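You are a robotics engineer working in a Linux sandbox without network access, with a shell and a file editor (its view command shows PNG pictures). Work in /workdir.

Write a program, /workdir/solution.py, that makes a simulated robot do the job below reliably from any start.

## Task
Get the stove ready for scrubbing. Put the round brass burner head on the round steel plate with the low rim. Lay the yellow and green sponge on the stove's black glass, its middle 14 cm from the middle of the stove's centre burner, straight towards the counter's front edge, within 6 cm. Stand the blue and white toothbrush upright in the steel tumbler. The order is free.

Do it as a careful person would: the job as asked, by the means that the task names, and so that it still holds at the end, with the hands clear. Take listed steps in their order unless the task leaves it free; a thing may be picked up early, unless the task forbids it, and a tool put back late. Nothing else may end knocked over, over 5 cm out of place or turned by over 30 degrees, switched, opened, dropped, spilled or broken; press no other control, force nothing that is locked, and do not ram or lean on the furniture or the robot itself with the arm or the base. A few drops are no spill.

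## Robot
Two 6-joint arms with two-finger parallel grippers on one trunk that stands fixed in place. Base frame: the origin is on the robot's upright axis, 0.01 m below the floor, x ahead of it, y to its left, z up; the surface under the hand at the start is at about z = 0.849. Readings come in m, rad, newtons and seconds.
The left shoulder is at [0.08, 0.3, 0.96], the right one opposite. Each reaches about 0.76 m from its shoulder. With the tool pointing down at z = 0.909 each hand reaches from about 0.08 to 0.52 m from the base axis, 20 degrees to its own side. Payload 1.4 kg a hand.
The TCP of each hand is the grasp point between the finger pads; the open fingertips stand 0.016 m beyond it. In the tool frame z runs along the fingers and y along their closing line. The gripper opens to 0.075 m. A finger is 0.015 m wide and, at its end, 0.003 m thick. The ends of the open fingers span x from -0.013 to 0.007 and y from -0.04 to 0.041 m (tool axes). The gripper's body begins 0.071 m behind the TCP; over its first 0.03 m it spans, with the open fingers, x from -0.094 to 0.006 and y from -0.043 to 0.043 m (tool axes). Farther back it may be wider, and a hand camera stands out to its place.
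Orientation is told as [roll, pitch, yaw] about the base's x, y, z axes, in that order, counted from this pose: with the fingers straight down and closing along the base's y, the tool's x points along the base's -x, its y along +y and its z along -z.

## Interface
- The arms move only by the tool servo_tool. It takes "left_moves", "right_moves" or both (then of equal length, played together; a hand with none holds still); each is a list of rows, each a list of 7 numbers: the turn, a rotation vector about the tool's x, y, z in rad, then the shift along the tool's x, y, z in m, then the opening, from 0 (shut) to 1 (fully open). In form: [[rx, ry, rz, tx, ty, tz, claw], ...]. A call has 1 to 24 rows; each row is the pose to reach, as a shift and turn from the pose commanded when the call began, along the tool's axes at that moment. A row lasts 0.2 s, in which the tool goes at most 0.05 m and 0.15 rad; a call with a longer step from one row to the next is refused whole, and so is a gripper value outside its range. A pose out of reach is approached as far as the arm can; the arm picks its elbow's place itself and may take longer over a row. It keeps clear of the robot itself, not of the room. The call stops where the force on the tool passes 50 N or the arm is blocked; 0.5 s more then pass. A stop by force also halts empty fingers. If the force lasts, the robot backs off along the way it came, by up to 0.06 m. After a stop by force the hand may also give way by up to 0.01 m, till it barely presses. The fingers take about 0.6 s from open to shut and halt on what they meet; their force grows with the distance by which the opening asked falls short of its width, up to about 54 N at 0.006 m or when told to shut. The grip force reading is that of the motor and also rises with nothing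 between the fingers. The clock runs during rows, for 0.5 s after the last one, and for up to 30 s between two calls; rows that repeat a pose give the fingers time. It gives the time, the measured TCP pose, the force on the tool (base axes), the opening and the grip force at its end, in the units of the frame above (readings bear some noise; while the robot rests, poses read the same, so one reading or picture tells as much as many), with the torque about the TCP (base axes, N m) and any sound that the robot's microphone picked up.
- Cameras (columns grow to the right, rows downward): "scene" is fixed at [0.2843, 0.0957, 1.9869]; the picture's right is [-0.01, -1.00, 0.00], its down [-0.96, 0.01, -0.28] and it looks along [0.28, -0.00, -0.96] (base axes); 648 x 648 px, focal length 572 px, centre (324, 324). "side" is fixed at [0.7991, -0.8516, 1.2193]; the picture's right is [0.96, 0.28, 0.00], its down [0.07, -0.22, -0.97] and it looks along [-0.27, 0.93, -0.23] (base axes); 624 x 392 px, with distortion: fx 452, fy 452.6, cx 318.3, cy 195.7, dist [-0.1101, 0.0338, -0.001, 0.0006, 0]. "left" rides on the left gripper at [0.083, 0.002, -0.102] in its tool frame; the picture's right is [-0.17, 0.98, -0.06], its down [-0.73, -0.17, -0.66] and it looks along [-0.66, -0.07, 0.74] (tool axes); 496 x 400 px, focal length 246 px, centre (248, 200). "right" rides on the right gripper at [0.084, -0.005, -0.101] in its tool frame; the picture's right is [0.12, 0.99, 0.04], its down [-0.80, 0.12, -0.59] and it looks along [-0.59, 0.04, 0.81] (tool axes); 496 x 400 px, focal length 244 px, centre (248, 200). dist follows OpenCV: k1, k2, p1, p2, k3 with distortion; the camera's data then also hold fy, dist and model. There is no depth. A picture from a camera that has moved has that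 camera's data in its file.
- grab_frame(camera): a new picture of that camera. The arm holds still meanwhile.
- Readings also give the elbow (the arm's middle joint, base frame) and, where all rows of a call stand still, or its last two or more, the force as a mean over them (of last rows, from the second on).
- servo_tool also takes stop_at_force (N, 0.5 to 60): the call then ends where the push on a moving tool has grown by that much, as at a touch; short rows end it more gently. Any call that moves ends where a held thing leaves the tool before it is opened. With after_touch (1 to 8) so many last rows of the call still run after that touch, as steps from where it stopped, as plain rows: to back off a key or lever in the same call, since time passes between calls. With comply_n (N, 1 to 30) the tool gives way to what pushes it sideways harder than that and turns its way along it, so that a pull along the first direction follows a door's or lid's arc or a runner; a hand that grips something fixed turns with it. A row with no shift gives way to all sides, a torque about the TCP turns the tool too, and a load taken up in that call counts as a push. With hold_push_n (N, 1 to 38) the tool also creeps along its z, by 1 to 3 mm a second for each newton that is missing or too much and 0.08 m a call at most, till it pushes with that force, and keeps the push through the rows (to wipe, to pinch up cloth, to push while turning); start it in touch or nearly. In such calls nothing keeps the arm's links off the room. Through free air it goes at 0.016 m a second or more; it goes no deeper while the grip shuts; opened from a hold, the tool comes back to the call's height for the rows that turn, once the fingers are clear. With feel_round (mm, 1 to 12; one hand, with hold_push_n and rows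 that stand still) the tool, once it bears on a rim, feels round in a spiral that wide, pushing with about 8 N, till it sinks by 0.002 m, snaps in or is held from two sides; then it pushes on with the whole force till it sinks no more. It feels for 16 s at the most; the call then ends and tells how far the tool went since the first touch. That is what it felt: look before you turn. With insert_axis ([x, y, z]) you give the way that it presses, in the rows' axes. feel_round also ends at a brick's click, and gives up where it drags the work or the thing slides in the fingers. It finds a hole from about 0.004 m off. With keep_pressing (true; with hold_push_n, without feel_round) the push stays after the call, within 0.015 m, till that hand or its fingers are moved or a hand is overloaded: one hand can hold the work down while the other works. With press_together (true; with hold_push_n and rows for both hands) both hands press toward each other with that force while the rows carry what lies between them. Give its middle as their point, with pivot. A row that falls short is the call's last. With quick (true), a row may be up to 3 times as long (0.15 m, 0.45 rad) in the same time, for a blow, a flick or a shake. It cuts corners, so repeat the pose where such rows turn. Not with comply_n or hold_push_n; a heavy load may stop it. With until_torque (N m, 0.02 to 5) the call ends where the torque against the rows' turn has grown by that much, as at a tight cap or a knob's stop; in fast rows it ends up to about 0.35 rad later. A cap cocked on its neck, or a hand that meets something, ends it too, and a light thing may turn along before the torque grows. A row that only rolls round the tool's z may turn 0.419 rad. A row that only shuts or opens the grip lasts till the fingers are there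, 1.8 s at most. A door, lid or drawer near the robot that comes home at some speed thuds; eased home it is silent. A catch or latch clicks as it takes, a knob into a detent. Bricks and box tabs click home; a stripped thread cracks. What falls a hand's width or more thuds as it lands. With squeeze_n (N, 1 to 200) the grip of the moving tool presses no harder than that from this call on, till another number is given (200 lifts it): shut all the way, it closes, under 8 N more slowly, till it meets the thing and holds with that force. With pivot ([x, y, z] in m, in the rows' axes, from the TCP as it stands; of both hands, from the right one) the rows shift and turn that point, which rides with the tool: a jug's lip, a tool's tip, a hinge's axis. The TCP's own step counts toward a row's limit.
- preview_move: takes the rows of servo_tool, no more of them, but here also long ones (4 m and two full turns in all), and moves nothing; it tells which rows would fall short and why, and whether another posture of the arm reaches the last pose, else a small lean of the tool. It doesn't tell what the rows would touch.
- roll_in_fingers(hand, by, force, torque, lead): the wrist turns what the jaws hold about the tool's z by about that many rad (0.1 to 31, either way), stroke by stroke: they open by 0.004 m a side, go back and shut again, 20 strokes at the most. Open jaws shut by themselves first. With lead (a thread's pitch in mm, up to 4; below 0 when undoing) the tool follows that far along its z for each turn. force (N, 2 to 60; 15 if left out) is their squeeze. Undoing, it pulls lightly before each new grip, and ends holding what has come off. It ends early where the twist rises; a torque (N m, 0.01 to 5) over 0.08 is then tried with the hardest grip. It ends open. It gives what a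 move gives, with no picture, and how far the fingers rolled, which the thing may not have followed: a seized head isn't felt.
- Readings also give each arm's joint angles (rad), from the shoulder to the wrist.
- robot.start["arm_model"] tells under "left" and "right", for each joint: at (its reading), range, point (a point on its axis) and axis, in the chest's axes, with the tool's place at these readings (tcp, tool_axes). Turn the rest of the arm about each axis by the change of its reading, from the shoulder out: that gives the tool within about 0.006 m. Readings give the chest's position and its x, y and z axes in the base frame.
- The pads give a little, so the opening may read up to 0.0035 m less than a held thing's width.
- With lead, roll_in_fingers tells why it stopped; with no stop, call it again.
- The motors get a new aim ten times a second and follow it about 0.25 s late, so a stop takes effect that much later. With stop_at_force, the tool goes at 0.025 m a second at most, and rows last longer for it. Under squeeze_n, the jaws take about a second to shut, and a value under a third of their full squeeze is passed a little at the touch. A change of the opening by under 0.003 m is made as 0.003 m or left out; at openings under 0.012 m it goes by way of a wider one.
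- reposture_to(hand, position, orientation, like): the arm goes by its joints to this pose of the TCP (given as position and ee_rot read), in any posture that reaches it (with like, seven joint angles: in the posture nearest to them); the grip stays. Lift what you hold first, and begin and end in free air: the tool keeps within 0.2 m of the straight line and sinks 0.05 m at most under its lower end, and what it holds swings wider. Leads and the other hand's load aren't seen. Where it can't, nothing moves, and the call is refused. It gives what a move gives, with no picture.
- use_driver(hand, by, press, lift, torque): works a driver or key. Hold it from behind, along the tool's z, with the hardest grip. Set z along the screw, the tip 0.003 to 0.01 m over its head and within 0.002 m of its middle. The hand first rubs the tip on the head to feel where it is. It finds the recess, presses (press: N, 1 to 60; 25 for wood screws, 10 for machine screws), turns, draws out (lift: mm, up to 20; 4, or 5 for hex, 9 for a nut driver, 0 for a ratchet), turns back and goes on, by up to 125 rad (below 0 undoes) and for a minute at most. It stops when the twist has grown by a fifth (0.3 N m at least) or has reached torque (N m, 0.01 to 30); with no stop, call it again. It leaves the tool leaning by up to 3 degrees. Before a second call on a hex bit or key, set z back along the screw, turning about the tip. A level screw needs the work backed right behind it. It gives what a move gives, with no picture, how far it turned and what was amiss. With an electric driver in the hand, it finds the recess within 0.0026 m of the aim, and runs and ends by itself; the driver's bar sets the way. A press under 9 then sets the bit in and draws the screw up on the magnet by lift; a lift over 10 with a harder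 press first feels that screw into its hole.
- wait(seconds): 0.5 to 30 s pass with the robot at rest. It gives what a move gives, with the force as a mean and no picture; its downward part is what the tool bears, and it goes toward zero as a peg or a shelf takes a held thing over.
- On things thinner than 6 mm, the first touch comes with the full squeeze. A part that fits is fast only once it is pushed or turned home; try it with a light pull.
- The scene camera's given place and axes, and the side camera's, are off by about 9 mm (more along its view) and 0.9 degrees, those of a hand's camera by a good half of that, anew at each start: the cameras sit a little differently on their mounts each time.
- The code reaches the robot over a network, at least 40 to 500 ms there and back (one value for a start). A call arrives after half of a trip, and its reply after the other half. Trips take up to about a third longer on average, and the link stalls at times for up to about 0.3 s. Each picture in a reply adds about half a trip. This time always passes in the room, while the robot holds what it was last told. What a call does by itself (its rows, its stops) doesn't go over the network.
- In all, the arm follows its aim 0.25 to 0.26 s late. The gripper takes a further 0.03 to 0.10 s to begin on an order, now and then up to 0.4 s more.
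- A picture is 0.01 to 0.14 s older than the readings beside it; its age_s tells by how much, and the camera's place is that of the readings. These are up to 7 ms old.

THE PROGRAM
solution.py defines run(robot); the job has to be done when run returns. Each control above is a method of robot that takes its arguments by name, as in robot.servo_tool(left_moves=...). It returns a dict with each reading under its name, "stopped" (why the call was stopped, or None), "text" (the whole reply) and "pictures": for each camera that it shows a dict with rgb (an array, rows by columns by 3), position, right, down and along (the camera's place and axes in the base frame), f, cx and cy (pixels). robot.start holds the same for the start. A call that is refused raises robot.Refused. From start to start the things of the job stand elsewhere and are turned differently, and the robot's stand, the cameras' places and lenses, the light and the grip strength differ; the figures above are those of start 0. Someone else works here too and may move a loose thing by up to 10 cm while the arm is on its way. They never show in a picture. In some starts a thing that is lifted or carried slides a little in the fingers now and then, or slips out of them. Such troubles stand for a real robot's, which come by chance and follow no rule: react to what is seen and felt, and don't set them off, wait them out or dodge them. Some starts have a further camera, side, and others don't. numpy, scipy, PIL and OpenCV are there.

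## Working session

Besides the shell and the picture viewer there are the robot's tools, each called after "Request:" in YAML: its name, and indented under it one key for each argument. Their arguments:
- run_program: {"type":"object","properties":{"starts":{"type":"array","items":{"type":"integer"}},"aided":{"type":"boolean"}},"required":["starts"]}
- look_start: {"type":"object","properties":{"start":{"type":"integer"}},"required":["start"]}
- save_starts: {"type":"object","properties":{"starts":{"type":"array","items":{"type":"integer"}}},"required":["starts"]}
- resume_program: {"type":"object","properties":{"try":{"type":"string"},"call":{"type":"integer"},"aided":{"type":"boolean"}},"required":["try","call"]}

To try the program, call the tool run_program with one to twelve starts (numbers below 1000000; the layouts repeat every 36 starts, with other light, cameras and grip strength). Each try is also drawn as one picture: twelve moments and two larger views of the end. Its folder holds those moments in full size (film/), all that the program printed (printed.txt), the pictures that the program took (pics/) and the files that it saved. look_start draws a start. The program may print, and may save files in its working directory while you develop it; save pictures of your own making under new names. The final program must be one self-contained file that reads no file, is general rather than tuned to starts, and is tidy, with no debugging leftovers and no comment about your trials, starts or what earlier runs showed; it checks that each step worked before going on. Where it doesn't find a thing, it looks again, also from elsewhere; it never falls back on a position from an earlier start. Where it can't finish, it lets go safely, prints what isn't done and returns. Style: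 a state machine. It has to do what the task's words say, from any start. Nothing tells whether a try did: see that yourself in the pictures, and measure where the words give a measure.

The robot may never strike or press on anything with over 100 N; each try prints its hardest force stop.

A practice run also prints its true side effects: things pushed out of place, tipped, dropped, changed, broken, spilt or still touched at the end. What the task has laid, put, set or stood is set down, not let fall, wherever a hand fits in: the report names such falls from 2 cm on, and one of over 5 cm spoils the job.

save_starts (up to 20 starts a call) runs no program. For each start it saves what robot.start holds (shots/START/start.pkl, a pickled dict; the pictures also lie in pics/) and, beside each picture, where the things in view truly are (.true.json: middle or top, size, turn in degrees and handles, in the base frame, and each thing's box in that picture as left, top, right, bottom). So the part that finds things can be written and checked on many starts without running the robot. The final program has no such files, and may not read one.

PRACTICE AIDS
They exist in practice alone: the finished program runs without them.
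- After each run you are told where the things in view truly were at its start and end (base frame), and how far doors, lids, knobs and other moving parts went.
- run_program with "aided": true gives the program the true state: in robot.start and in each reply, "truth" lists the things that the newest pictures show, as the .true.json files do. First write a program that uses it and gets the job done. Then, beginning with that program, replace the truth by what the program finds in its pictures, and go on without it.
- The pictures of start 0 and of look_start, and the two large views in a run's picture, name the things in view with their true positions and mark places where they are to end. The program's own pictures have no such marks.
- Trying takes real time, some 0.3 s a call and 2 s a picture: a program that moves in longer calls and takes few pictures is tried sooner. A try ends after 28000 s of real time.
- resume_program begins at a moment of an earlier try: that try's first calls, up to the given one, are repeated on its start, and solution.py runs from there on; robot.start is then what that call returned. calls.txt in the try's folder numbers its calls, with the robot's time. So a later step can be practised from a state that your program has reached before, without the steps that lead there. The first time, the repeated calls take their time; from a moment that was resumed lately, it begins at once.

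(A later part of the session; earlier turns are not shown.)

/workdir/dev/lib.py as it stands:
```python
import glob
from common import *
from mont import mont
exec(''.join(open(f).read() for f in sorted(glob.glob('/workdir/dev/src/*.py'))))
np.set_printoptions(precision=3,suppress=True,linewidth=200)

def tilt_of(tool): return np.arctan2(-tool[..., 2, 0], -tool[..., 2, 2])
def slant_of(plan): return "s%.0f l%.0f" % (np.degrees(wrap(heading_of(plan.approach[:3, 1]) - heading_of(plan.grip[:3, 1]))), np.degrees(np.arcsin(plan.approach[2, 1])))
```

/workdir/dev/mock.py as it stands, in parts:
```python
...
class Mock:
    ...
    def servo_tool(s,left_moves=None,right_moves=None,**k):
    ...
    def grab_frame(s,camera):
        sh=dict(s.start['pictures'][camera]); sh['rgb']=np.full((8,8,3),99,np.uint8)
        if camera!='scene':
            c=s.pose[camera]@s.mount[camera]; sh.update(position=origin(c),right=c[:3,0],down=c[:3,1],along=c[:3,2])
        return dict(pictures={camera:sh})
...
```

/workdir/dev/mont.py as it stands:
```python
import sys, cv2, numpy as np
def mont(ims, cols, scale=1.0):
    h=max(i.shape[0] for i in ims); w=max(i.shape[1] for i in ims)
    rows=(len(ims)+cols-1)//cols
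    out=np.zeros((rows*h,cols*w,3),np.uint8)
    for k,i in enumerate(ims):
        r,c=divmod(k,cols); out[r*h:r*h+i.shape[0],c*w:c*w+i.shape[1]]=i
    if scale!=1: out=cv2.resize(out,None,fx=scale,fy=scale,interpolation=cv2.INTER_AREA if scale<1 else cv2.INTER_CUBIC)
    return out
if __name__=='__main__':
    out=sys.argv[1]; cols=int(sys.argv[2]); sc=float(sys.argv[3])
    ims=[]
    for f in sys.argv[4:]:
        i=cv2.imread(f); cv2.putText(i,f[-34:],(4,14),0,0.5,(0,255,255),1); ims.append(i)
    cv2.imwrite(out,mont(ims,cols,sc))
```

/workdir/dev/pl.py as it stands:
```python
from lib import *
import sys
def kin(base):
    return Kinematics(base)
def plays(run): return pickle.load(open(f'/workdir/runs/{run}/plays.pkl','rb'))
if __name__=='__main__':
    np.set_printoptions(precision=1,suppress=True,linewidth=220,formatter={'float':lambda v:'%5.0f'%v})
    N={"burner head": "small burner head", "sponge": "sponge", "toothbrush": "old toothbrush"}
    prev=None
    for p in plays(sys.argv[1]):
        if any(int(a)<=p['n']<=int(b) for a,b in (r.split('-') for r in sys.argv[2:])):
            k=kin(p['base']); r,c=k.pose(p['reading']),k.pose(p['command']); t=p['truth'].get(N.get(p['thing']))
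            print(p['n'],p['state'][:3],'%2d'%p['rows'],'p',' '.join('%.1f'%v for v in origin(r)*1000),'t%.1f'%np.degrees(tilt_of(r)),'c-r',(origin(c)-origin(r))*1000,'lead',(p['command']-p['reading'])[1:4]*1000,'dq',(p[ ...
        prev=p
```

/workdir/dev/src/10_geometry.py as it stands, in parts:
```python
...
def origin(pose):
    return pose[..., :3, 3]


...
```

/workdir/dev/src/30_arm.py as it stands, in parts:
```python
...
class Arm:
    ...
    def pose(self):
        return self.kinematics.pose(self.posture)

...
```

```bash
cd /workdir/dev; python3 - <<'E'
from pl import *
np.set_printoptions(precision=1,suppress=True,linewidth=220,formatter={'float':lambda v:'%5.0f'%v})
for p in plays('012_start9'):
    if 143<=p['n']<=168:
        k=kin(p['base']); r=k.pose(p['reading']); t=p['truth']['old toothbrush']; u=p['truth']['steel tumbler']
        print(p['n'],p['rows'],origin(r)*1000,'o%.0f'%(p['opening']*1000),np.array(t['centre'])*1000,t.get('tilt'),t.get('yaw'),'| tumb',np.array(u['centre'])*1000,u.get('tilt'))
E
python3 show.py 012_start9 list | tail -40 | head -12; cat src/20_pictures.py
```

```text
145 34 [  578  -129  1094] o7 [  574  -131  1047] 75 15.0 | tumb [  557  -138   890] 0
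148 4 [  579  -128  1076] o7 [  574  -131  1028] 75 16.0 | tumb [  557  -138   890] 0
149 1 [  578  -128  1068] o7 [  574  -131  1021] 75 16.0 | tumb [  557  -138   890] 0
150 1 [  578  -128  1057] o7 [  574  -131  1010] 75 16.0 | tumb [  557  -138   890] 0
151 1 [  578  -128  1046] o7 [  574  -131   999] 75 16.0 | tumb [  557  -138   890] 0
152 1 [  578  -128  1036] o7 [  574  -131   989] 75 16.0 | tumb [  557  -138   890] 0
153 1 [  579  -129  1030] o7 [  575  -130   982] 75 16.0 | tumb [  557  -138   890] 0
154 1 [  578  -129  1020] o7 [  574  -131   973] 75 16.0 | tumb [  557  -138   890] 0
155 1 [  578  -128  1011] o7 [  574  -130   965] 76 16.0 | tumb [  557  -138   890] 0
156 1 [  577  -128  1003] o7 [  574  -131   956] 76 16.0 | tumb [  557  -138   890] 0
157 1 [  576  -129   996] o7 [  573  -131   950] 76 16.0 | tumb [  557  -138   890] 0
158 1 [  577  -129   997] o7 [  575  -130   951] 77 16.0 | tumb [  557  -138   890] 0
159 1 [  577  -128   993] o7 [  574  -131   946] 77 16.0 | tumb [  557  -138   890] 0
160 1 [  578  -128   990] o7 [  575  -130   943] 77 16.0 | tumb [  557  -138   890] 0
161 1 [  578  -129   988] o7 [  575  -130   941] 77 16.0 | tumb [  557  -138   890] 0
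162 1 [  580  -128   987] o7 [  577  -129   941] 77 16.0 | tumb [  557  -138   890] 0
163 1 [  581  -129   987] o6 [  579  -128   941] 77 19.0 | tumb [  558  -138   890] 0
165 3 [  580  -128   985] o30 [  697   -92   857] 17 25.0 | tumb [  623  -126   874] 83
166 9 [  499  -156  1054] o30 [  697   -92   857] 16 25.0 | tumb [  623  -125   874] 83
167 23 [  101  -572  1058] o30 [  697   -92   857] 16 25.0 | tumb [  623  -125   874] 83
[(5, 'map_r', 's'), (8, 'surve', 's'), (9, 'choos', 's'), (12, 'choos', 'l'), (14, 'choos', 'l'), (16, 'choos', 'l'), (18, 'choos', 'l'), (20, 'choos', 'l'), (22, 'choos', 'l'), (24, 'choos', 'l'), (26, 'choos', 'l'), (28, 'surve', 's'), (31, 'appro', 'l'), (32, 'appro', 's'), (35, 'appro', 'l'), (36, 'appro', 's'), (40, 'align', 'l'), (45, 'align', 'l'), (47, 'align', 'l'), (49, 'align', 'l'), (51, 'align', 'l'), (61, 'grasp', 'l'), (63, 'trans', 'l'), (64, 'trans', 's'), (75, 'surve', 's'), (78, 'appro', 'l'), (79, 'appro', 's'), (82, 'align', 'l'), (90, 'grasp', 'l'), (92, 'trans', 'l'), (93, 'trans', 's'), (103, 'surve', 's'), (104, 'choos', 's'), (107, 'choos', 'r'), (109, 'choos', 'r'), (111, 'choos', 'r'), (113, 'choos', 'r'), (115, 'choos', 'r'), (117, 'choos', 'r'), (119, 'choos', 'r'), (121, 'choos', 'r'), (123, 'surve', 's'), (126, 'appro', 'r'), (128, 'appro', 'r'), (129, 'appro', 's'), (132, 'align', 'r'), (143, 'grasp', 'r'), (146, 'trans', 'r'), (147, 'trans', 's'), (164, 'set_d', 'r'), (168, 'surve', 's'), (169, 'searc', 's'), (171, 'searc', 'r'), (173, 'searc', 's'), (176, 'searc', 'l'), (178, 'searc', 'l'), (180, 'searc', 'l'), (182, 'searc', 'l'), (184, 'searc', 'l'), (186, 'searc', 'l'), (188, 'searc', 'l'), (190, 'searc', 'l'), (192, 'searc', 'l'), (194, 'searc', 'l'), (196, 'searc', 'l'), (198, 'searc', 'l'), (200, 'searc',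 's'), (202, 'searc', 'r'), (204, 'searc', 'r'), (206, 'searc', 'r'), (208, 'searc', 'r'), (210, 'searc', 'r'), (212, 'searc', 'r'), (214, 'searc', 'r')]


# Pictures

def camera_pose(shot):
    axes = np.array([shot["right"], shot["down"], shot["along"]]).T
    return motion(Rotation.from_matrix(axes).as_rotvec(), shot["position"])


class Picture:
    """A colour-balanced picture, the pose of its camera, and which of its pixels the robot's hand hides."""

    def __init__(self, shot, pose):
        rgb = np.asarray(shot["rgb"], np.float32)
        usable = rgb[(rgb.max(2) < 245) & (rgb.min(2) > 35) & (rgb.min(2) > 0.62 * rgb.max(2))]
        cast = np.median(usable / usable.mean(1, keepdims=True), 0) if len(usable) else np.ones(3)
        white = np.clip((rgb.min(2, keepdims=True) - 200) / 40, 0, 1)
        self.rgb = np.minimum(rgb / cast * (1 - white) + rgb.mean(2, keepdims=True) * white, 255).astype(np.float32)
        self.grey = self.rgb.mean(2)
        self.hidden = np.zeros(self.grey.shape, np.uint8)
        self.pose, self.focal = pose, shot["f"]
        self.centre = np.array([shot["cx"], shot["cy"]]) - 0.5

    def project(self, points, pose=None):
        seen = local(self.pose if pose is None else pose, np.asarray(points))
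        return np.clip(seen[..., :2] / np.maximum(seen[..., 2:], 1e-3) * self.focal + self.centre, -1e4, 1e4)

    def rays(self, pixels):
        """The directions of pixels in the camera's axes."""
        flat = (np.asarray(pixels, float) - self.centre) / self.focal
        return np.concatenate([flat, np.ones(flat.shape[:-1] + (1,))], -1)

    def on_plane(self, pixels, height, pose=None):
        pose = self.pose if pose is None else pose
        rays = self.rays(pixels) @ pose[:3, :3].T
        return origin(pose) + rays * (height - pose[2, 3]) / np.minimum(rays[..., 2:], -1e-3)

    def hide(self, points, pose=None):
        """Marks the pixels that a convex body with these corners covers."""
        cv2.fillConvexPoly(self.hidden, cv2.convexHull(self.project(points, pose).astype(np.int32)), 1)

    def shows(self, pixels, border=0):
        """Whether these pixels lie in the picture and are not hidden."""
        last = np.array(self.grey.shape[::-1]) - 1
        hidden = cv2.dilate(self.hidden, np.ones((2 * border + 1, 2 * border + 1)))
        column, row = np.moveaxis(np.clip(np.round(pixels), 0, last).astype(int), -1, 0)
        return ((pixels >= border) & (pixels <= last - border)).all(-1) & (hidden[row, column] == 0)

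    def sample(self, points):
        """The colours at a two-dimensional array of points, and where they are in view."""
        pixels = self.project(points).astype(np.float32)
        return cv2.remap(self.rgb, pixels, None, cv2.INTER_LINEAR, borderMode=cv2.BORDER_REPLICATE), self.shows(pixels)


class TopView:
    """A picture redrawn on a level plane; columns run along the base's x, rows along its y."""

    def __init__(self, picture, height, middle=None, reach=0.85, cell=0.002):
        middle = picture.on_plane(picture.centre, height) if middle is None else middle
        steps = np.arange(-round(reach / cell), round(reach / cell) + 1) * cell
        x, y = np.meshgrid(middle[0] + steps, middle[1] + steps)
        self.cell, self.points = cell, np.stack([x, y, np.full_like(x, height)], -1)
        self.rgb, self.valid = picture.sample(self.points)
        self.grey = self.rgb.mean(2)

    def place(self, column, row):
        return self.points[0, 0] + np.array([column, row, 0.0]) * self.cell


def colour_mask(rgb, colour, saturation=0.22, brightness=45):
    hsv = cv2.cvtColor(cv2.GaussianBlur(rgb, (0, 0), 0.8), cv2.COLOR_RGB2HSV)
    low, high = HUES[colour]
    return (hsv[..., 0] > low) & (hsv[..., 0] < high) & (hsv[..., 1] > saturation) & (hsv[..., 2] > brightness)


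def vivid_mask(rgb, colour, share):
    """Where a matt thing has this colour, sheen included, and at least this share of the strongest tint near by."""
    hsv = cv2.cvtColor(cv2.GaussianBlur(rgb, (0, 0), 0.8), cv2.COLOR_RGB2HSV)
    tint = hsv[..., 1] * hsv[..., 2] * colour_mask(rgb, colour, 0.06, 20)
    strongest = cv2.dilate(cv2.erode(tint, np.ones((5, 5))), np.ones((151, 151)))
    return (tint > np.maximum(share * strongest, 14)) & (strongest > 22)


def patches(mask, least):
    """The connected parts of a mask that hold at least so many pixels, largest first."""
    mask = cv2.morphologyEx(mask.astype(np.uint8), cv2.MORPH_OPEN, np.ones((3, 3)))
    mask = cv2.morphologyEx(mask, cv2.MORPH_CLOSE, np.ones((3, 3)))
    count, labels, stats, _ = cv2.connectedComponentsWithStats(mask)
    return [labels == k for k in sorted(range(1, count), key=lambda k: -stats[k, 4]) if stats[k, 4] >= least]


def outline(patch):
    return max(cv2.findContours(patch.astype(np.uint8), cv2.RETR_EXTERNAL, cv2.CHAIN_APPROX_NONE)[0], key=len)[:, 0]


def slopes(grey, blur=1.0):
    """The direction in which the picture brightens, of a length near 1 on every clear edge."""
    dy, dx = np.gradient(np.log(cv2.GaussianBlur(grey, (0, 0), blur) + 15))
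    size = np.hypot(dx, dy) + 0.03 / blur
    return dx / size, dy / size


def bright_discs(view, radius, allowed=True):
    """(score, middle) of bright discs of about this radius, best first; a whole, sharp outline scores near 1."""
    dx, dy = (slope * view.valid for slope in slopes(view.grey))
    radii = radius / view.cell * np.linspace(0.93, 1.07, 9)
    responses = []
    for size in radii:
        y, x = np.mgrid[-int(size) - 3:int(size) + 4, -int(size) - 3:int(size) + 4]
        distance = np.hypot(x, y) + 1e-9
        ring = np.exp(-0.5 * ((distance - size) / 0.6) ** 2)
        ring /= ring.sum() * distance
        responses.append(-cv2.filter2D(dx, -1, ring * x) - cv2.filter2D(dy, -1, ring * y))
    response = np.max(responses, 0) * allowed
    spokes = circle(1.0, count=90)[:, :2]
    found = []
    for row, column in zip(*np.nonzero((response >= cv2.dilate(response, np.ones((15, 15)))) & (response > 0.15))):
        size = radii[np.argmax([each[row, column] for each in responses])]
        ring = ([column, row] + spokes * (size + np.array([-0.7, 0.0, 0.7]))[:, None, None]).astype(np.float32)
        slope = np.stack([cv2.remap(each, ring, None, cv2.INTER_LINEAR) for each in (dx, dy)], -1)
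        strength = np.linalg.norm(slope, axis=-1) + 1e-6
        inward = np.clip(-(slope * spokes).sum(-1) / strength, 0, 1)
        in_view = cv2.remap(np.float32(view.valid), ring, None, cv2.INTER_NEAREST).mean()
        found.append(((strength * inward ** 12).max(0).mean() / max(in_view, 0.55), view.place(column, row)))
    return sorted(found, key=lambda disc: -disc[0])


def find_stove(picture, counter):
    """The pose of the centre burner's foot, its x towards the stove's back, from the three drip trays."""
    trays = bright_discs(TopView(picture, counter + TRAY_RIM), TRAY_RADIUS)[:15]
    best, found = 0.6, None
    for (score_a, a), (score_b, b) in itertools.combinations(trays, 2):
        misfit = abs(apart(a, b) / BURNER_SPAN - 1)
        if misfit < 0.07:
            back = unit(np.cross(a - b, UP))
            back *= np.sign(back @ (a + b))
            centre = (a + b) / 2 + back * BURNER_SETBACK
            score_c, seen = next((tray for tray in trays if apart(tray[1], centre) < 0.02), (0.0, centre))
            score = score_a + score_b + score_c - 2 * misfit
            if score > best:
                best, found = score, standing((seen if score_c > 0.5 else centre) - UP * TRAY_RIM, heading_of(back))
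    return found


def find_counter_edge(picture, stove):
    """A pose on the counter's front edge, its x inward: the first long line before the stove with light beyond it."""
    view = TopView(picture, stove[2, 3])
    dx, dy = slopes(view.grey, 1.5)
    strong = view.valid & (np.hypot(dx, dy) > 0.6)
    offsets, dx, dy = (view.points - origin(stove))[strong], dx[strong], dy[strong]
    headings = heading_of(stove[:3, 0]) + np.radians(np.arange(-25, 25, 0.5))
    distances = np.arange(0.4, 0.8, view.cell)
    votes = []
    for inward in map(level, headings):
        square = -(dx * inward[0] + dy * inward[1]) > 0.97 * np.hypot(dx, dy)
        votes.append(np.convolve(np.histogram(-offsets[square] @ inward, distances)[0], np.ones(3), "same"))
    votes = np.array(votes)
    if votes.max() < 100:
        return None
    lines = np.argwhere((votes >= cv2.dilate(votes, np.ones((17, 17)))) & (votes > 0.45 * votes.max()))
    row, column = min(lines, key=lambda line: line[1])
    return standing(origin(stove) - level(headings[row]) * distances[column], headings[row])


def rate_patches(view, mask, size, shiny_disc=False):
    """Yields, for each patch of the mask, its misfit to this length and width and its pose along its length."""
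    for patch in patches(mask & view.valid, 0.3 * np.prod(size) / view.cell ** 2):
        middle, sides, angle = cv2.minAreaRect(outline(patch))
        misfit = np.abs(np.log((np.sort(sides)[::-1] * view.cell + 0.01) / (np.array(size) + 0.013))).sum()
        if shiny_disc and misfit < 1:
            hull = cv2.convexHull(outline(patch))
            roundness = cv2.contourArea(hull) / (np.pi * cv2.minEnclosingCircle(hull)[1] ** 2)
            contrast = view.grey[apart(view.points, view.place(*middle)) < 0.4 * min(sides) * view.cell + 0.002].std()
            misfit += max(0.0, 0.88 - roundness) + max(0.0, 1 - contrast / 20)
        yield misfit, standing(view.place(*middle), np.radians(angle + 90 * (sides[1] > sides[0])))


def bristle_evidence(picture, brush):
    """Above 0 if the brush's white neck goes on along the pose's x, below 0 if it goes on at the other end."""
    scores = []
    for sense in (1, -1):
        x, y = np.meshgrid(BLUE_MIDDLE + sense * np.linspace(0.068, 0.115, 16), np.linspace(-0.018, 0.018, 13))
        rgb, valid = picture.sample(carry(brush, np.stack([x, y, np.full_like(x, BRUSH_AXIS)], -1)))
        whiteness = np.log(cv2.blur(rgb.min(2), (3, 1)) + 15)
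        middle, sides = whiteness[4:9].max(0), np.maximum(whiteness[:2].mean(0), whiteness[-2:].mean(0))
        seen = valid[4:9].all(0)
        score = np.clip(middle - sides - 0.3, -0.3, 0.4) + np.clip(middle - np.log(150), -0.6, 0.3)
        scores.append(np.median(score[seen]) if seen.sum() > 3 else 0.0)
    return scores[0] - scores[1]


def fit_outline(picture, mask, model, placed, spreads, upper_only=False):
    """Fits a convex model, put in place by placed(parameters), to the patch of the mask that suits it best.

    Returns its pose and the misfit in pixels, or None and infinity.
    """
    spokes = circle(1.0, count=32)[:, :2]
    guess = carry(placed(np.zeros(len(spreads))), model)
    expected = cv2.contourArea(cv2.convexHull(picture.project(guess).astype(np.float32)))
    if upper_only:
        spokes = spokes[spokes @ unit(np.diff(picture.project([guess.mean(0), guess.mean(0) + UP * 0.01]), axis=0)[0]) > -0.2]
    found = [(np.inf, None, np.inf)]
    for patch in patches(mask & (picture.hidden == 0), 0.15 * expected)[:3]:
        edge = outline(patch).astype(float)
        extents = edge @ spokes.T
        usable = ~((extents > extents.max(0) - 1.0) & ~picture.shows(edge, 3)[:, None]).any(0)
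        if usable.sum() < 0.35 * len(spokes):
            continue

        def misfits(parameters):
            drawn = picture.project(carry(placed(parameters), model)) @ spokes[usable].T
            return drawn.max(0) - extents.max(0)[usable]

        parameters = robust_fit(misfits, spreads)
        misfit = np.abs(misfits(parameters)).mean()
        found.append((misfit + 0.5 * np.linalg.norm(parameters / spreads), placed(parameters), misfit))
    return min(found, key=lambda each: each[0])[1:]


def find_fingertips(picture, expected):
    """The pixels of both dark fingertips before a light background, or None."""
    tips = []
    along = unit(np.array([[0, 1], [-1, 0]]) @ (expected[1] - expected[0]))
    for left, top in np.round(expected).astype(int) - 32:
        window = cv2.GaussianBlur(picture.grey, (0, 0), 0.7)[max(top, 0):top + 72, max(left, 0):left + 64]
        light, dark = np.median(window[:12]), np.percentile(window, 3)
        fingers = [patch for patch in patches(window < (light + dark) / 2, 60) if patch[-1].any()]
        if light < 1.6 * dark + 10 or not fingers or fingers[0][0].any():
            return None
        pixels = np.argwhere(fingers[0])[:, ::-1] + [max(left, 0), max(top, 0)]
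        tips.append(pixels[pixels @ along > (pixels @ along).max() - 2.0].mean(0) + along * 1.5)
    return np.array(tips)


def speckle_matches(pictures, height, bare):
    """(i, j, pixels in i, pixels in j) of the same specks of the counter in pairs of pictures."""
    sift, features, matches = cv2.SIFT_create(contrastThreshold=0.012), [], []
    for picture in pictures:
        pixels = np.stack(np.meshgrid(*map(np.arange, picture.grey.shape[::-1])), -1)
        points = picture.on_plane(pixels, height)
        mask = bare(points) & (apart(points, origin(picture.pose)) < 0.4) & picture.shows(pixels, 5)
        spots, descriptors = sift.detectAndCompute(picture.grey.astype(np.uint8), mask.astype(np.uint8))
        features.append((np.array([spot.pt for spot in spots]) - 0.25, descriptors))
    for i, j in itertools.combinations(range(len(pictures)), 2):
        if min(len(features[i][0]), len(features[j][0])) < 15:
            continue
        pairs = cv2.BFMatcher().knnMatch(features[i][1], features[j][1], k=2)
        pairs = [first for first, second in pairs if first.distance < 0.78 * second.distance]
        if len(pairs) < 15:
            continue
        a, b = features[i][0][[pair.queryIdx for pair in pairs]], features[j][0][[pair.trainIdx for pair in pairs]]
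        good = np.flatnonzero(cv2.findHomography(a, b, cv2.RANSAC, 1.2)[1])
        if len(good) >= 12:
            good = good[np.linspace(0, len(good) - 1, min(len(good), 30)).astype(int)]
            matches.append((i, j, a[good], b[good]))
    return matches


def speckle_ties(scene, pictures, height, bare):
    """(point of the counter, its pixel in the scene picture) for spots that the hand's pictures show too."""
    def texture(view):
        grey = np.log(view.grey + 15)
        return np.clip(cv2.GaussianBlur(grey, (0, 0), 0.9) - cv2.GaussianBlur(grey, (0, 0), 4), -0.15, 0.15)

    ties, half, search = [], 20, 38
    for picture in pictures:
        middle = picture.on_plane(picture.centre * [1, 0.6], height)
        near, far = (TopView(each, height, middle, 0.3) for each in (picture, scene))
        usable, near_texture, far_texture = near.valid & bare(near.points), texture(near), texture(far)
        reach = half + search
        for row, column in itertools.product(range(reach, len(usable) - reach, half), repeat=2):
            if usable[row - half:row + half + 1, column - half:column + half + 1].mean() > 0.97:
                scores = cv2.matchTemplate(far_texture[row - reach:row + reach + 1, column - reach:column + reach + 1],
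                                           near_texture[row - half:row + half + 1, column - half:column + half + 1],
                                           cv2.TM_CCOEFF_NORMED)
                _, score, _, (x, y) = cv2.minMaxLoc(scores)
                if score > 0.35:
                    ties.append((near.place(column, row), far.place(column + x - search, row + y - search)))
    if not ties:
        return []
    offsets = np.array([seen - point for point, seen in ties])
    agree = apart(offsets[:, None], offsets[None]) < 0.01
    chosen = np.flatnonzero(agree[agree.sum(1).argmax()])
    return [(ties[k][0], scene.project(ties[k][1])) for k in chosen] if len(chosen) >= 4 else []
```

```bash
cd /workdir; sed -n '160,168p' runs/012_start9/calls.txt | cut -c1-200; cat > solution.py <<'E'
import numpy as np
def run(robot):
    def show(tag, r):
        t = r.get("truth") or []
        t = {x["name"]: x for x in (t if isinstance(t, list) else t["things"])}
        print(tag, np.round(np.array(r["right_position"])*1000), "o%.1f" % (r["right_opening"]*1000), r["right_contact_force"], *[(np.round(np.array(t[n]["centre"])*1000), t[n].get("tilt"), t[n].get("yaw")) for n in ("old toothbrush", "steel tumbler") if n in t])
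    r = robot.grab_frame(camera="scene")
    t = r.get("truth"); t = t if isinstance(t, list) else t["things"]
    print([x for x in t if x["name"] in ("old toothbrush", "steel tumbler")])
    for o in (0.013, 0.013, 0.017, 0.022, 0.03):
        show(o, robot.servo_tool(right_moves=[[0, 0, 0, 0, 0, 0, o / 0.075]]))
E
```

```text
160 239.2 s servo_tool
161 240.2 s servo_tool
162 241.1 s servo_tool
163 242.0 s servo_tool
164 242.3 s grab_frame
165 244.0 s servo_tool
166 246.5 s servo_tool
167 252.4 s servo_tool
168 252.7 s grab_frame
```

Request:
resume_program:
  try: "012_start9"
  call: 164
  aided: true

```text
start 9: the program ran to its end; ended at 248 s after 6 calls; force stops 0; side effects: tumbler tipped; tumbler was pushed out of place; toothbrush was dropped, not set down; picture: runs/013_start9/film.png
truly, at the start (base frame, m): small burner head middle [0.72, 0.399, 0.956], turned -96.0 degrees; steel plate middle [0.438, 0.172, 0.857], turned 78.0 degrees; sponge middle [0.4, 0.419, 0.86]; gas stove middle [0.875, 0.383, 0.901], turned -96.0 degrees; old toothbrush middle [0.467, -0.129, 0.852], turned -113.0 degrees; steel tumbler middle [0.557, -0.138, 0.89], turned 140.0 degrees; medium burner knob middle [0.65, 0.338, 0.904], turned to 0.0 degrees (shut 0.0, open 170.0); top stove unit pan drawer middle [0.594, 0.276, 0.724], slid to 0.0 (shut 0.0, open 0.475); pan support middle [0.602, -0.476, 0.87], turned -116.0 degrees; small burner knob middle [0.657, 0.403, 0.904], turned to 0.0 degrees (shut 0.0, open 170.0); large burner knob middle [0.664, 0.469, 0.904], turned to 0.0 degrees (shut 0.0, open 170.0); lighter button middle [0.552, -0.612, 0.855], slid to -0.0 (shut 0.0, open 0.016); gas lighter middle [0.542, -0.707, 0.855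], turned -96.0 degrees; pan support middle [0.79, -0.387, 0.87], turned -140.0 degrees; medium burner drip tray middle [0.769, 0.149, 0.942], turned -96.0 degrees; middle stove unit pan drawer middle [0.588, 0.277, 0.489], slid to 0.0 (shut 0.0, open 0.475)
truly, at the end (base frame, m): small burner head middle [0.423, 0.168, 0.86], turned -108.0 degrees; steel plate middle [0.438, 0.172, 0.857], turned 78.0 degrees; sponge middle [0.771, 0.393, 0.96]; gas stove middle [0.875, 0.383, 0.901], turned -96.0 degrees; old toothbrush middle [0.697, -0.092, 0.857], turned 25.0 degrees; steel tumbler middle [0.623, -0.125, 0.874], turned 118.0 degrees; pan support middle [0.823, -0.145, 0.87], turned -88.0 degrees; medium burner drip tray middle [0.769, 0.149, 0.942], turned -96.0 degrees; pan support middle [0.79, -0.387, 0.87], turned -140.0 degrees; pan support middle [0.602, -0.476, 0.87], turned -116.0 degrees
truly, parts that move: medium burner knob turns from 0 (shut) to 170 (open) degrees: 0 at the start, 0 to 0 on the way, 0 at the end; top stove unit pan drawer slides from 0 (shut) to 475 (open) mm: 0 at the start, 0 to 0 on the way, 0 at the end; small burner knob turns from 0 (shut) to 170 (open) degrees: 0 at the start, 0 to 0 on the way, 0 at the end; large burner knob turns from 0 (shut) to 170 (open) degrees: 0 at the start, 0 to 0 on the way, 0 at the end; lighter button slides from 0 (shut) to 16 (open) mm: -0 at the start, -0 to -0 on the way, -0 at the end; middle stove unit pan drawer slides from 0 (shut) to 475 (open) mm: 0 at the start, 0 to 0 on the way, 0 at the end
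[{'name': 'old toothbrush', 'centre': [0.697, -0.088, 0.858], 'size': [0.19, 0.015, 0.017], 'yaw': 22.0, 'tilt': 15, 'foot_top_z': [0.845, 0.872], 'handles': [[0.661, -0.102, 0.856]]}, {'name': 'steel tumbler', 'centre': [0.621, -0.121, 0.875], 'size': [0.075, 0.073, 0.092], 'yaw': 117.0, 'tilt': 82, 'foot_top_z': [0.817, 0.933]}]
0.013 [ 580. -128.  985.] o12.9 [-0.7, 0.1, 1.5] (array([697., -92., 857.]), 16, 25.0) (array([ 623., -126.,  874.]), 83, 118.0)
0.013 [ 580. -128.  985.] o12.9 [-0.5, 0.5, 2.7] (array([697., -92., 857.]), 15, 25.0) (array([ 623., -125.,  874.]), 83, 118.0)
0.017 [ 579. -129.  982.] o16.9 [-0.5, 0.2, 1.9] (array([697., -92., 857.]), 15, 25.0) (array([ 623., -125.,  874.]), 83, 118.0)
0.022 [ 578. -129.  978.] o22.0 [-2.0, 0.6, 0.2] (array([697., -92., 857.]), 15, 25.0) (array([ 623., -125.,  874.]), 83, 118.0)
0.03 [ 578. -128.  978.] o30.0 [-1.6, 0.3, 1.4] (array([697., -92., 857.]), 15, 25.0) (array([ 623., -125.,  874.]), 83, 118.0)
```

```bash
cd /workdir/dev; python3 show.py 012_start9 143,146,164 3 1.0; ls -t *.png | head -2
```

```text
m1.png
m2.png
```

View /workdir/dev/m1.png

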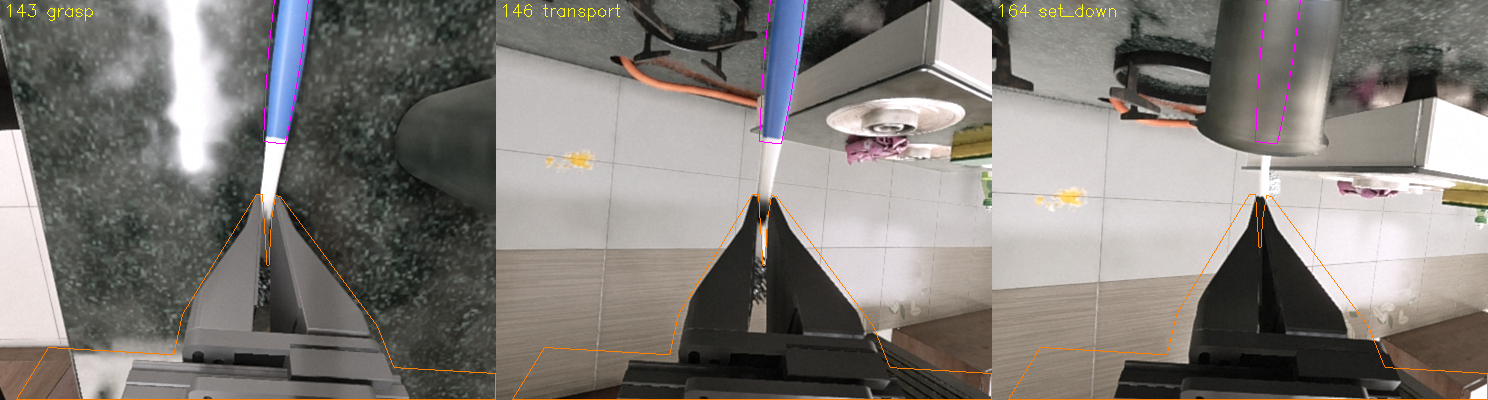

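```bash
cd /workdir; cat > solution.py <<'E'
import numpy as np
def run(robot):
    def show(tag, r):
        t = r.get("truth") or []
        t = {x["name"]: x for x in (t if isinstance(t, list) else t["things"])}
        print(tag, *np.round(np.array(r["right_position"])*1000,1), "o%.1f" % (r["right_opening"]*1000), r["right_grip_force"], r["right_contact_force"], *[(*[int(v*1000) for v in t[n]["centre"]], t[n].get("tilt"), t[n].get("yaw")) for n in ("old toothbrush", "steel tumbler") if n in t])
    r = robot.grab_frame(camera="right")
    show("wait", robot.wait(seconds=3))
    show("soft", robot.servo_tool(right_moves=[[0]*7], squeeze_n=5))
    for k in range(6):
        show("push", robot.servo_tool(right_moves=[[0, 0, 0, 0.004*0.85, 0, 0.004*0.53, 0]]))
    show("open", robot.servo_tool(right_moves=[[0, 0, 0, 0, 0, 0, 0.4]]*3))
E
```

```text
(no output)
```

Request:
resume_program:
  try: "012_start9"
  call: 160
  aided: true

```text
start 9: the program ran to its end; ended at 251 s after 10 calls; force stops 0; side effects: tumbler tipped; tumbler was pushed out of place; picture: runs/014_start9/film.png
truly, at the start (base frame, m): small burner head middle [0.72, 0.399, 0.956], turned -96.0 degrees; steel plate middle [0.438, 0.172, 0.857], turned 78.0 degrees; sponge middle [0.4, 0.419, 0.86]; gas stove middle [0.875, 0.383, 0.901], turned -96.0 degrees; old toothbrush middle [0.467, -0.129, 0.852], turned -113.0 degrees; steel tumbler middle [0.557, -0.138, 0.89], turned 140.0 degrees; medium burner knob middle [0.65, 0.338, 0.904], turned to 0.0 degrees (shut 0.0, open 170.0); top stove unit pan drawer middle [0.594, 0.276, 0.724], slid to 0.0 (shut 0.0, open 0.475); pan support middle [0.602, -0.476, 0.87], turned -116.0 degrees; small burner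 knob middle [0.657, 0.403, 0.904], turned to 0.0 degrees (shut 0.0, open 170.0); large burner knob middle [0.664, 0.469, 0.904], turned to 0.0 degrees (shut 0.0, open 170.0); lighter button middle [0.552, -0.612, 0.855], slid to -0.0 (shut 0.0, open 0.016); gas lighter middle [0.542, -0.707, 0.855], turned -96.0 degrees; pan support middle [0.79, -0.387, 0.87], turned -140.0 degrees; medium burner drip tray middle [0.769, 0.149, 0.942], turned -96.0 degrees; middle stove unit pan drawer middle [0.588, 0.277, 0.489], slid to 0.0 (shut 0.0, open 0.475)
truly, at the end (base frame, m): small burner head middle [0.423, 0.168, 0.86], turned -108.0 degrees; steel plate middle [0.438, 0.172, 0.857], turned 78.0 degrees; sponge middle [0.771, 0.393, 0.96]; gas stove middle [0.875, 0.383, 0.901], turned -96.0 degrees; old toothbrush middle [0.681, -0.088, 0.852], turned 22.0 degrees; steel tumbler middle [0.621, -0.116, 0.874], turned 119.0 degrees; pan support middle [0.823, -0.145, 0.87], turned -88.0 degrees; medium burner drip tray middle [0.769, 0.149, 0.942], turned -96.0 degrees; pan support middle [0.79, -0.387, 0.87], turned -140.0 degrees; pan support middle [0.602, -0.476, 0.87], turned -116.0 degrees
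truly, parts that move: medium burner knob turns from 0 (shut) to 170 (open) degrees: 0 at the start, 0 to 0 on the way, 0 at the end; top stove unit pan drawer slides from 0 (shut) to 475 (open) mm: 0 at the start, 0 to 0 on the way, 0 at the end; small burner knob turns from 0 (shut) to 170 (open) degrees: 0 at the start, 0 to 0 on the way, 0 at the end; large burner knob turns from 0 (shut) to 170 (open) degrees: 0 at the start, 0 to 0 on the way, 0 at the end; lighter button slides from 0 (shut) to 16 (open) mm: -0 at the start, -0 to -0 on the way, -0 at the end; middle stove unit pan drawer slides from 0 (shut) to 475 (open) mm: 0 at the start, 0 to 0 on the way, 0 at the end
wait 577.7 -128.4 989.6 o7.2 45.0 [-0.9, 0.0, 2.3] (575, -130, 943, 77, 16.0) (557, -138, 890, 0, 140.0)
soft 577.7 -128.4 989.6 o7.2 44.7 [0.0, -0.1, 1.7] (575, -130, 943, 77, 16.0) (557, -138, 890, 0, 140.0)
push 578.4 -128.6 987.7 o7.2 44.4 [-0.3, -0.7, 1.5] (576, -130, 941, 77, 16.0) (557, -138, 890, 0, 140.0)
push 580.5 -128.9 987.3 o6.8 41.9 [2.0, 0.7, 4.6] (578, -129, 941, 77, 16.0) (557, -138, 890, 0, 140.0)
push 582.7 -127.9 987.4 o0.0 0.6 [-0.5, 0.0, 2.8] (604, -116, 927, 123, 37.0) (571, -135, 894, 17, 139.0)
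push 582.7 -127.9 987.4 o0.0 0.0 [0.0, 0.0, 2.6] (681, -88, 852, 176, 22.0) (621, -116, 874, 83, 119.0)
push 583.4 -127.2 988.8 o0.0 0.2 [0.8, 0.1, 0.6] (681, -88, 852, 176, 22.0) (621, -116, 874, 83, 119.0)
push 582.8 -127.9 985.9 o0.0 0.1 [0.1, 0.2, 2.9] (681, -88, 852, 176, 22.0) (621, -116, 874, 83, 119.0)
open 582.7 -127.0 986.1 o30.0 0.1 [-0.1, -0.7, 1.3] (681, -88, 852, 176, 22.0) (621, -116, 874, 83, 119.0)
```

```bash
cd /workdir/runs; for r in 00[789]_* 01[012]_*; do [ -f $r/trace.txt ] || continue; echo -n "$r: "; awk '/plan toothbrush/{p=$0; b=1} b&&/held misfit/{if(p!=q){match(p,/tilt [-0-9]+/); t=substr(p,RSTART,RLENGTH); match(p,/x [-0-9.]+/); printf " || %s %s:", t, substr(p,RSTART,RLENGTH); q=p}; match($0,/open [0-9.]+/); printf " %s", substr($0,RSTART+7,RLENGTH-7); match($0,/swing [-0-9]+/); printf "/%s", substr($0,RSTART+6,RLENGTH-6)} b&&/Setback/{printf " [%s]", substr($0,10,40)} /RESULT/{match($0,/brush.*/); printf " => %s", substr($0,RSTART+6)}' $r/trace.txt; echo; done
```

```text
007_start0:  || tilt -0 x 0.035: 0077/2 0077/-1
007_start3:  || tilt -16 x 0.039: 0080/3 0080/-2
007_start8:  || tilt 10 x 0.017: 0100/-0 || tilt -0 x 0.035: 0075/3 0075/1
009_start1:  => 112 z8 t0 tumbler t0
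009_start2:  [the fingers missed the toothbrush] [the fingers missed the toothbrush] [the fingers missed the toothbrush] [the fingers missed the toothbrush] [no grip brings the toothbrush to its pla] [no grip brings the toothbrush to its pla] [no grip brings the toothbrush to its pla] [no grip brings the toothbrush to its pla] => 183 z8 t11 tumbler t0
009_start4:  || tilt -0 x 0.035: 0076/-0 0076/1 [the burner head is not where it was seen] [the burner head is not where it was seen] [the burner head is not where it was seen] [the burner head is not where it was seen] [the burner head is not where it was seen] => 23 z98 t78 tumbler t0
010_start1:  || tilt -8 x 0.037: 0076/2 0076/1 => 22 z99 t84 tumbler t0
010_start2:  [the fingers missed the toothbrush] [the fingers missed the toothbrush] => 137 z8 t0 tumbler t0
010_start4:  || tilt -0 x 0.035: 0076/1 0076/0 => 23 z98 t79 tumbler t0
011_start1:  || tilt -0 x 0.035: 0077/2 0076/-1 [no grip brings the toothbrush to its pla] [no grip brings the toothbrush to its pla] [no grip brings the toothbrush to its pla] [no grip brings the toothbrush to its pla] [no grip brings the toothbrush to its pla] [no grip brings the toothbrush to its pla] [no grip brings the toothbrush to its pla] [no grip brings the toothbrush to its pla] => 28 z86 t118 tumbler t0
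011_start2:  [the fingers missed the toothbrush] [the fingers missed the toothbrush] || tilt 40 x 0.007: 0079/4 [the left arm stopped short (stopped in r] || tilt 40 x 0.027: 0076/-1 [the left arm stopped short (stopped in r] || tilt 30 x -0.021: 0121/5 0121/1 || tilt -8 x 0.037: 0077/5 0077/-2 => 22 z90 t62 tumbler t0
011_start3:  || tilt -8 x 0.037: 0076/0 0076/-0 => 29 z87 t119 tumbler t0
011_start5:  || tilt -0 x 0.035: 0076/5 [the right arm stopped short (stopped in ] [the fingers missed the toothbrush] || tilt -8 x 0.037: 0076/0 0076/1 => 23 z98 t79 tumbler t0
011_start6:  || tilt -0 x 0.035: 0076/0 0076/-1 => 22 z98 t84 tumbler t0
011_start7:  || tilt -16 x 0.039: 0076/7 0076/6 => 22 z90 t61 tumbler t0
012_start1:  || tilt -0 x 0.035: 0077/1 0076/-1 => 29 z86 t118 tumbler t0
012_start10:  [the fingers missed the toothbrush] || tilt 45 x 0.044: 0090/-0 0087/-0 || tilt -0 x 0.035: 0076/-1 0076/-2 => 22 z90 t62 tumbler t0
012_start11:  || tilt -8 x 0.037: 0076/1 0076/3 => 22 z90 t61 tumbler t0
012_start12:  || tilt -16 x 0.039: 0077/5 0077/-11 => 22 z90 t62 tumbler t0
012_start2:  || tilt 45 x -0.064: 0139/-0 [the left arm stopped short (stopped in r] || tilt 38 x 0.007: 0086/5 0086/4 || tilt -0 x 0.035: 0077/3 0077/0 0077/0 => 22 z90 t61 tumbler t0
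012_start9:  || tilt -16 x 0.039: 0072/5 0072/-11 => 81 z13 t16 tumbler t83
```

```bash
cd /workdir; for r in runs/01[012]_*; do grep -B1 "handle shows" $r/trace.txt | grep touch | awk '{printf "%s(%s %s) ", $2, $4,$5}'; done; echo; cat > solution.py <<'E'
import numpy as np
def run(robot):
    def show(tag, r):
        t = r.get("truth") or []
        t = {x["name"]: x for x in (t if isinstance(t, list) else t["things"])}
        print(tag, "%.1f"%r["t"], *np.round(np.array(r["right_position"])*1000,1), "o%.1f" % (r["right_opening"]*1000), r["right_grip_force"], r["right_contact_force"][2], *[(*[int(v*1000) for v in t[n]["centre"]], t[n].get("tilt"), t[n].get("yaw")) for n in ("old toothbrush",) if n in t], r["stopped"] or "")
    robot.grab_frame(camera="right")
    def go(tag, claw, z=0, n=1, **k): show(tag, robot.servo_tool(right_moves=[[0, 0, 0, -0.28*z, 0, z*0.96, claw/0.075]]*n, **k))
    for f in (3, 5, 8, 12, 20, 40):
        go("shut%d"%f, 0, n=3, squeeze_n=f)
        if f < 40: robot.servo_tool(right_moves=[[0]*6+[0.3]], squeeze_n=200)
    go("up", 0, -0.03)
    go("8 same", 0, -0.005, squeeze_n=8)
    go("8 other", 0.001, squeeze_n=8)
    go("8 zero", 0.0, squeeze_n=8)
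    go("8 3.5", 0.0035, squeeze_n=8)
    go("8 zero", 0.0, squeeze_n=8)
    go("7.5", 0.0075)
E
```

```text
6.6([6.7 0.1) 6.0([ 6.1) 5.0([5. 0.2) -2.1([-1.6 0.2) 11.9([12. 0.2) 6.0([ 6.3) 9.3([ 9.3) 3.2([ 4.1) 7.5([ 7.5) -8.8([-8.1 -0.2) 10.0([10.4 -0.5) 4.3([ 5.) -0.1([ 0.4) 8.3([8.8 1.2) 
```

Request:
resume_program:
  try: "012_start9"
  call: 140
  aided: true

```text
start 9: the program ran to its end; ended at 241 s after 19 calls; force stops 0; side effects: the hand isn't clear of toothbrush; picture: runs/015_start9/film.png
truly, at the start (base frame, m): small burner head middle [0.72, 0.399, 0.956], turned -96.0 degrees; steel plate middle [0.438, 0.172, 0.857], turned 78.0 degrees; sponge middle [0.4, 0.419, 0.86]; gas stove middle [0.875, 0.383, 0.901], turned -96.0 degrees; old toothbrush middle [0.467, -0.129, 0.852], turned -113.0 degrees; steel tumbler middle [0.557, -0.138, 0.89], turned 140.0 degrees; medium burner knob middle [0.65, 0.338, 0.904], turned to 0.0 degrees (shut 0.0, open 170.0); top stove unit pan drawer middle [0.594, 0.276, 0.724], slid to 0.0 (shut 0.0, open 0.475); pan support middle [0.602, -0.476, 0.87], turned -116.0 degrees; small burner knob middle [0.657, 0.403, 0.904], turned to 0.0 degrees (shut 0.0, open 170.0); large burner knob middle [0.664, 0.469, 0.904], turned to 0.0 degrees (shut 0.0, open 170.0); lighter button middle [0.552, -0.612, 0.855], slid to -0.0 (shut 0.0, open 0.016); gas lighter middle [0.542, -0.707, 0.855], turned -96.0 degrees; pan support middle [0.79, -0.387, 0.87], turned -140.0 degrees; medium burner drip tray middle [0.769, 0.149, 0.942], turned -96.0 degrees; middle stove unit pan drawer middle [0.588, 0.277, 0.489], slid to 0.0 (shut 0.0, open 0.475)
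truly, at the end (base frame, m): small burner head middle [0.423, 0.168, 0.86], turned -108.0 degrees; steel plate middle [0.438, 0.172, 0.857], turned 78.0 degrees; sponge middle [0.771, 0.393, 0.96]; gas stove middle [0.875, 0.383, 0.901], turned -96.0 degrees; old toothbrush middle [0.452, -0.128, 0.852], turned -102.0 degrees; steel tumbler middle [0.557, -0.138, 0.89], turned 140.0 degrees; pan support middle [0.602, -0.476, 0.87], turned -116.0 degrees; pan support middle [0.823, -0.145, 0.87], turned -88.0 degrees; pan support middle [0.79, -0.387, 0.87], turned -140.0 degrees
truly, parts that move: medium burner knob turns from 0 (shut) to 170 (open) degrees: 0 at the start, 0 to 0 on the way, 0 at the end; top stove unit pan drawer slides from 0 (shut) to 475 (open) mm: 0 at the start, 0 to 0 on the way, 0 at the end; small burner knob turns from 0 (shut) to 170 (open) degrees: 0 at the start, 0 to 0 on the way, 0 at the end; large burner knob turns from 0 (shut) to 170 (open) degrees: 0 at the start, 0 to 0 on the way, 0 at the end; lighter button slides from 0 (shut) to 16 (open) mm: -0 at the start, -0 to -0 on the way, -0 at the end; middle stove unit pan drawer slides from 0 (shut) to 475 (open) mm: 0 at the start, 0 to 0 on the way, 0 at the end
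shut3 216.7 449.0 -161.7 858.3 o8.0 6.3 6.5 (461, -127, 852, 5, -103.0) 
shut5 220.6 453.4 -161.7 858.3 o8.0 8.3 5.5 (464, -127, 852, 0, -101.0) 
shut8 223.9 455.1 -161.3 858.4 o7.8 9.4 4.8 (465, -127, 852, 0, -100.0) 
shut12 227.3 455.8 -161.4 858.6 o7.6 12.5 5.4 (466, -127, 852, 0, -101.0) 
shut20 230.8 457.5 -161.7 858.8 o7.0 42.7 4.0 (468, -127, 852, 1, -101.0) 
shut40 233.9 459.7 -162.1 858.6 o7.2 45.6 6.5 (471, -128, 852, 0, -102.0) 
up 234.8 442.6 -162.0 862.3 o7.0 44.4 -2.1 (453, -127, 854, 4, -101.0) 
8 same 235.7 443.4 -162.2 869.6 o7.0 44.3 -2.4 (453, -127, 861, 4, -101.0) 
8 other 236.7 443.4 -162.2 869.5 o7.0 44.9 -2.0 (453, -127, 861, 4, -101.0) 
8 zero 237.6 443.4 -162.2 869.5 o7.0 43.6 -2.6 (453, -127, 861, 4, -101.0) 
8 3.5 238.6 443.4 -162.2 869.5 o7.0 44.9 -1.6 (453, -127, 861, 4, -101.0) 
8 zero 239.5 443.4 -162.2 869.5 o7.0 44.7 -1.4 (453, -127, 861, 4, -101.0) 
7.5 241.0 443.7 -163.1 869.8 o8.2 0.0 -1.5 (452, -128, 852, 0, -102.0)
```

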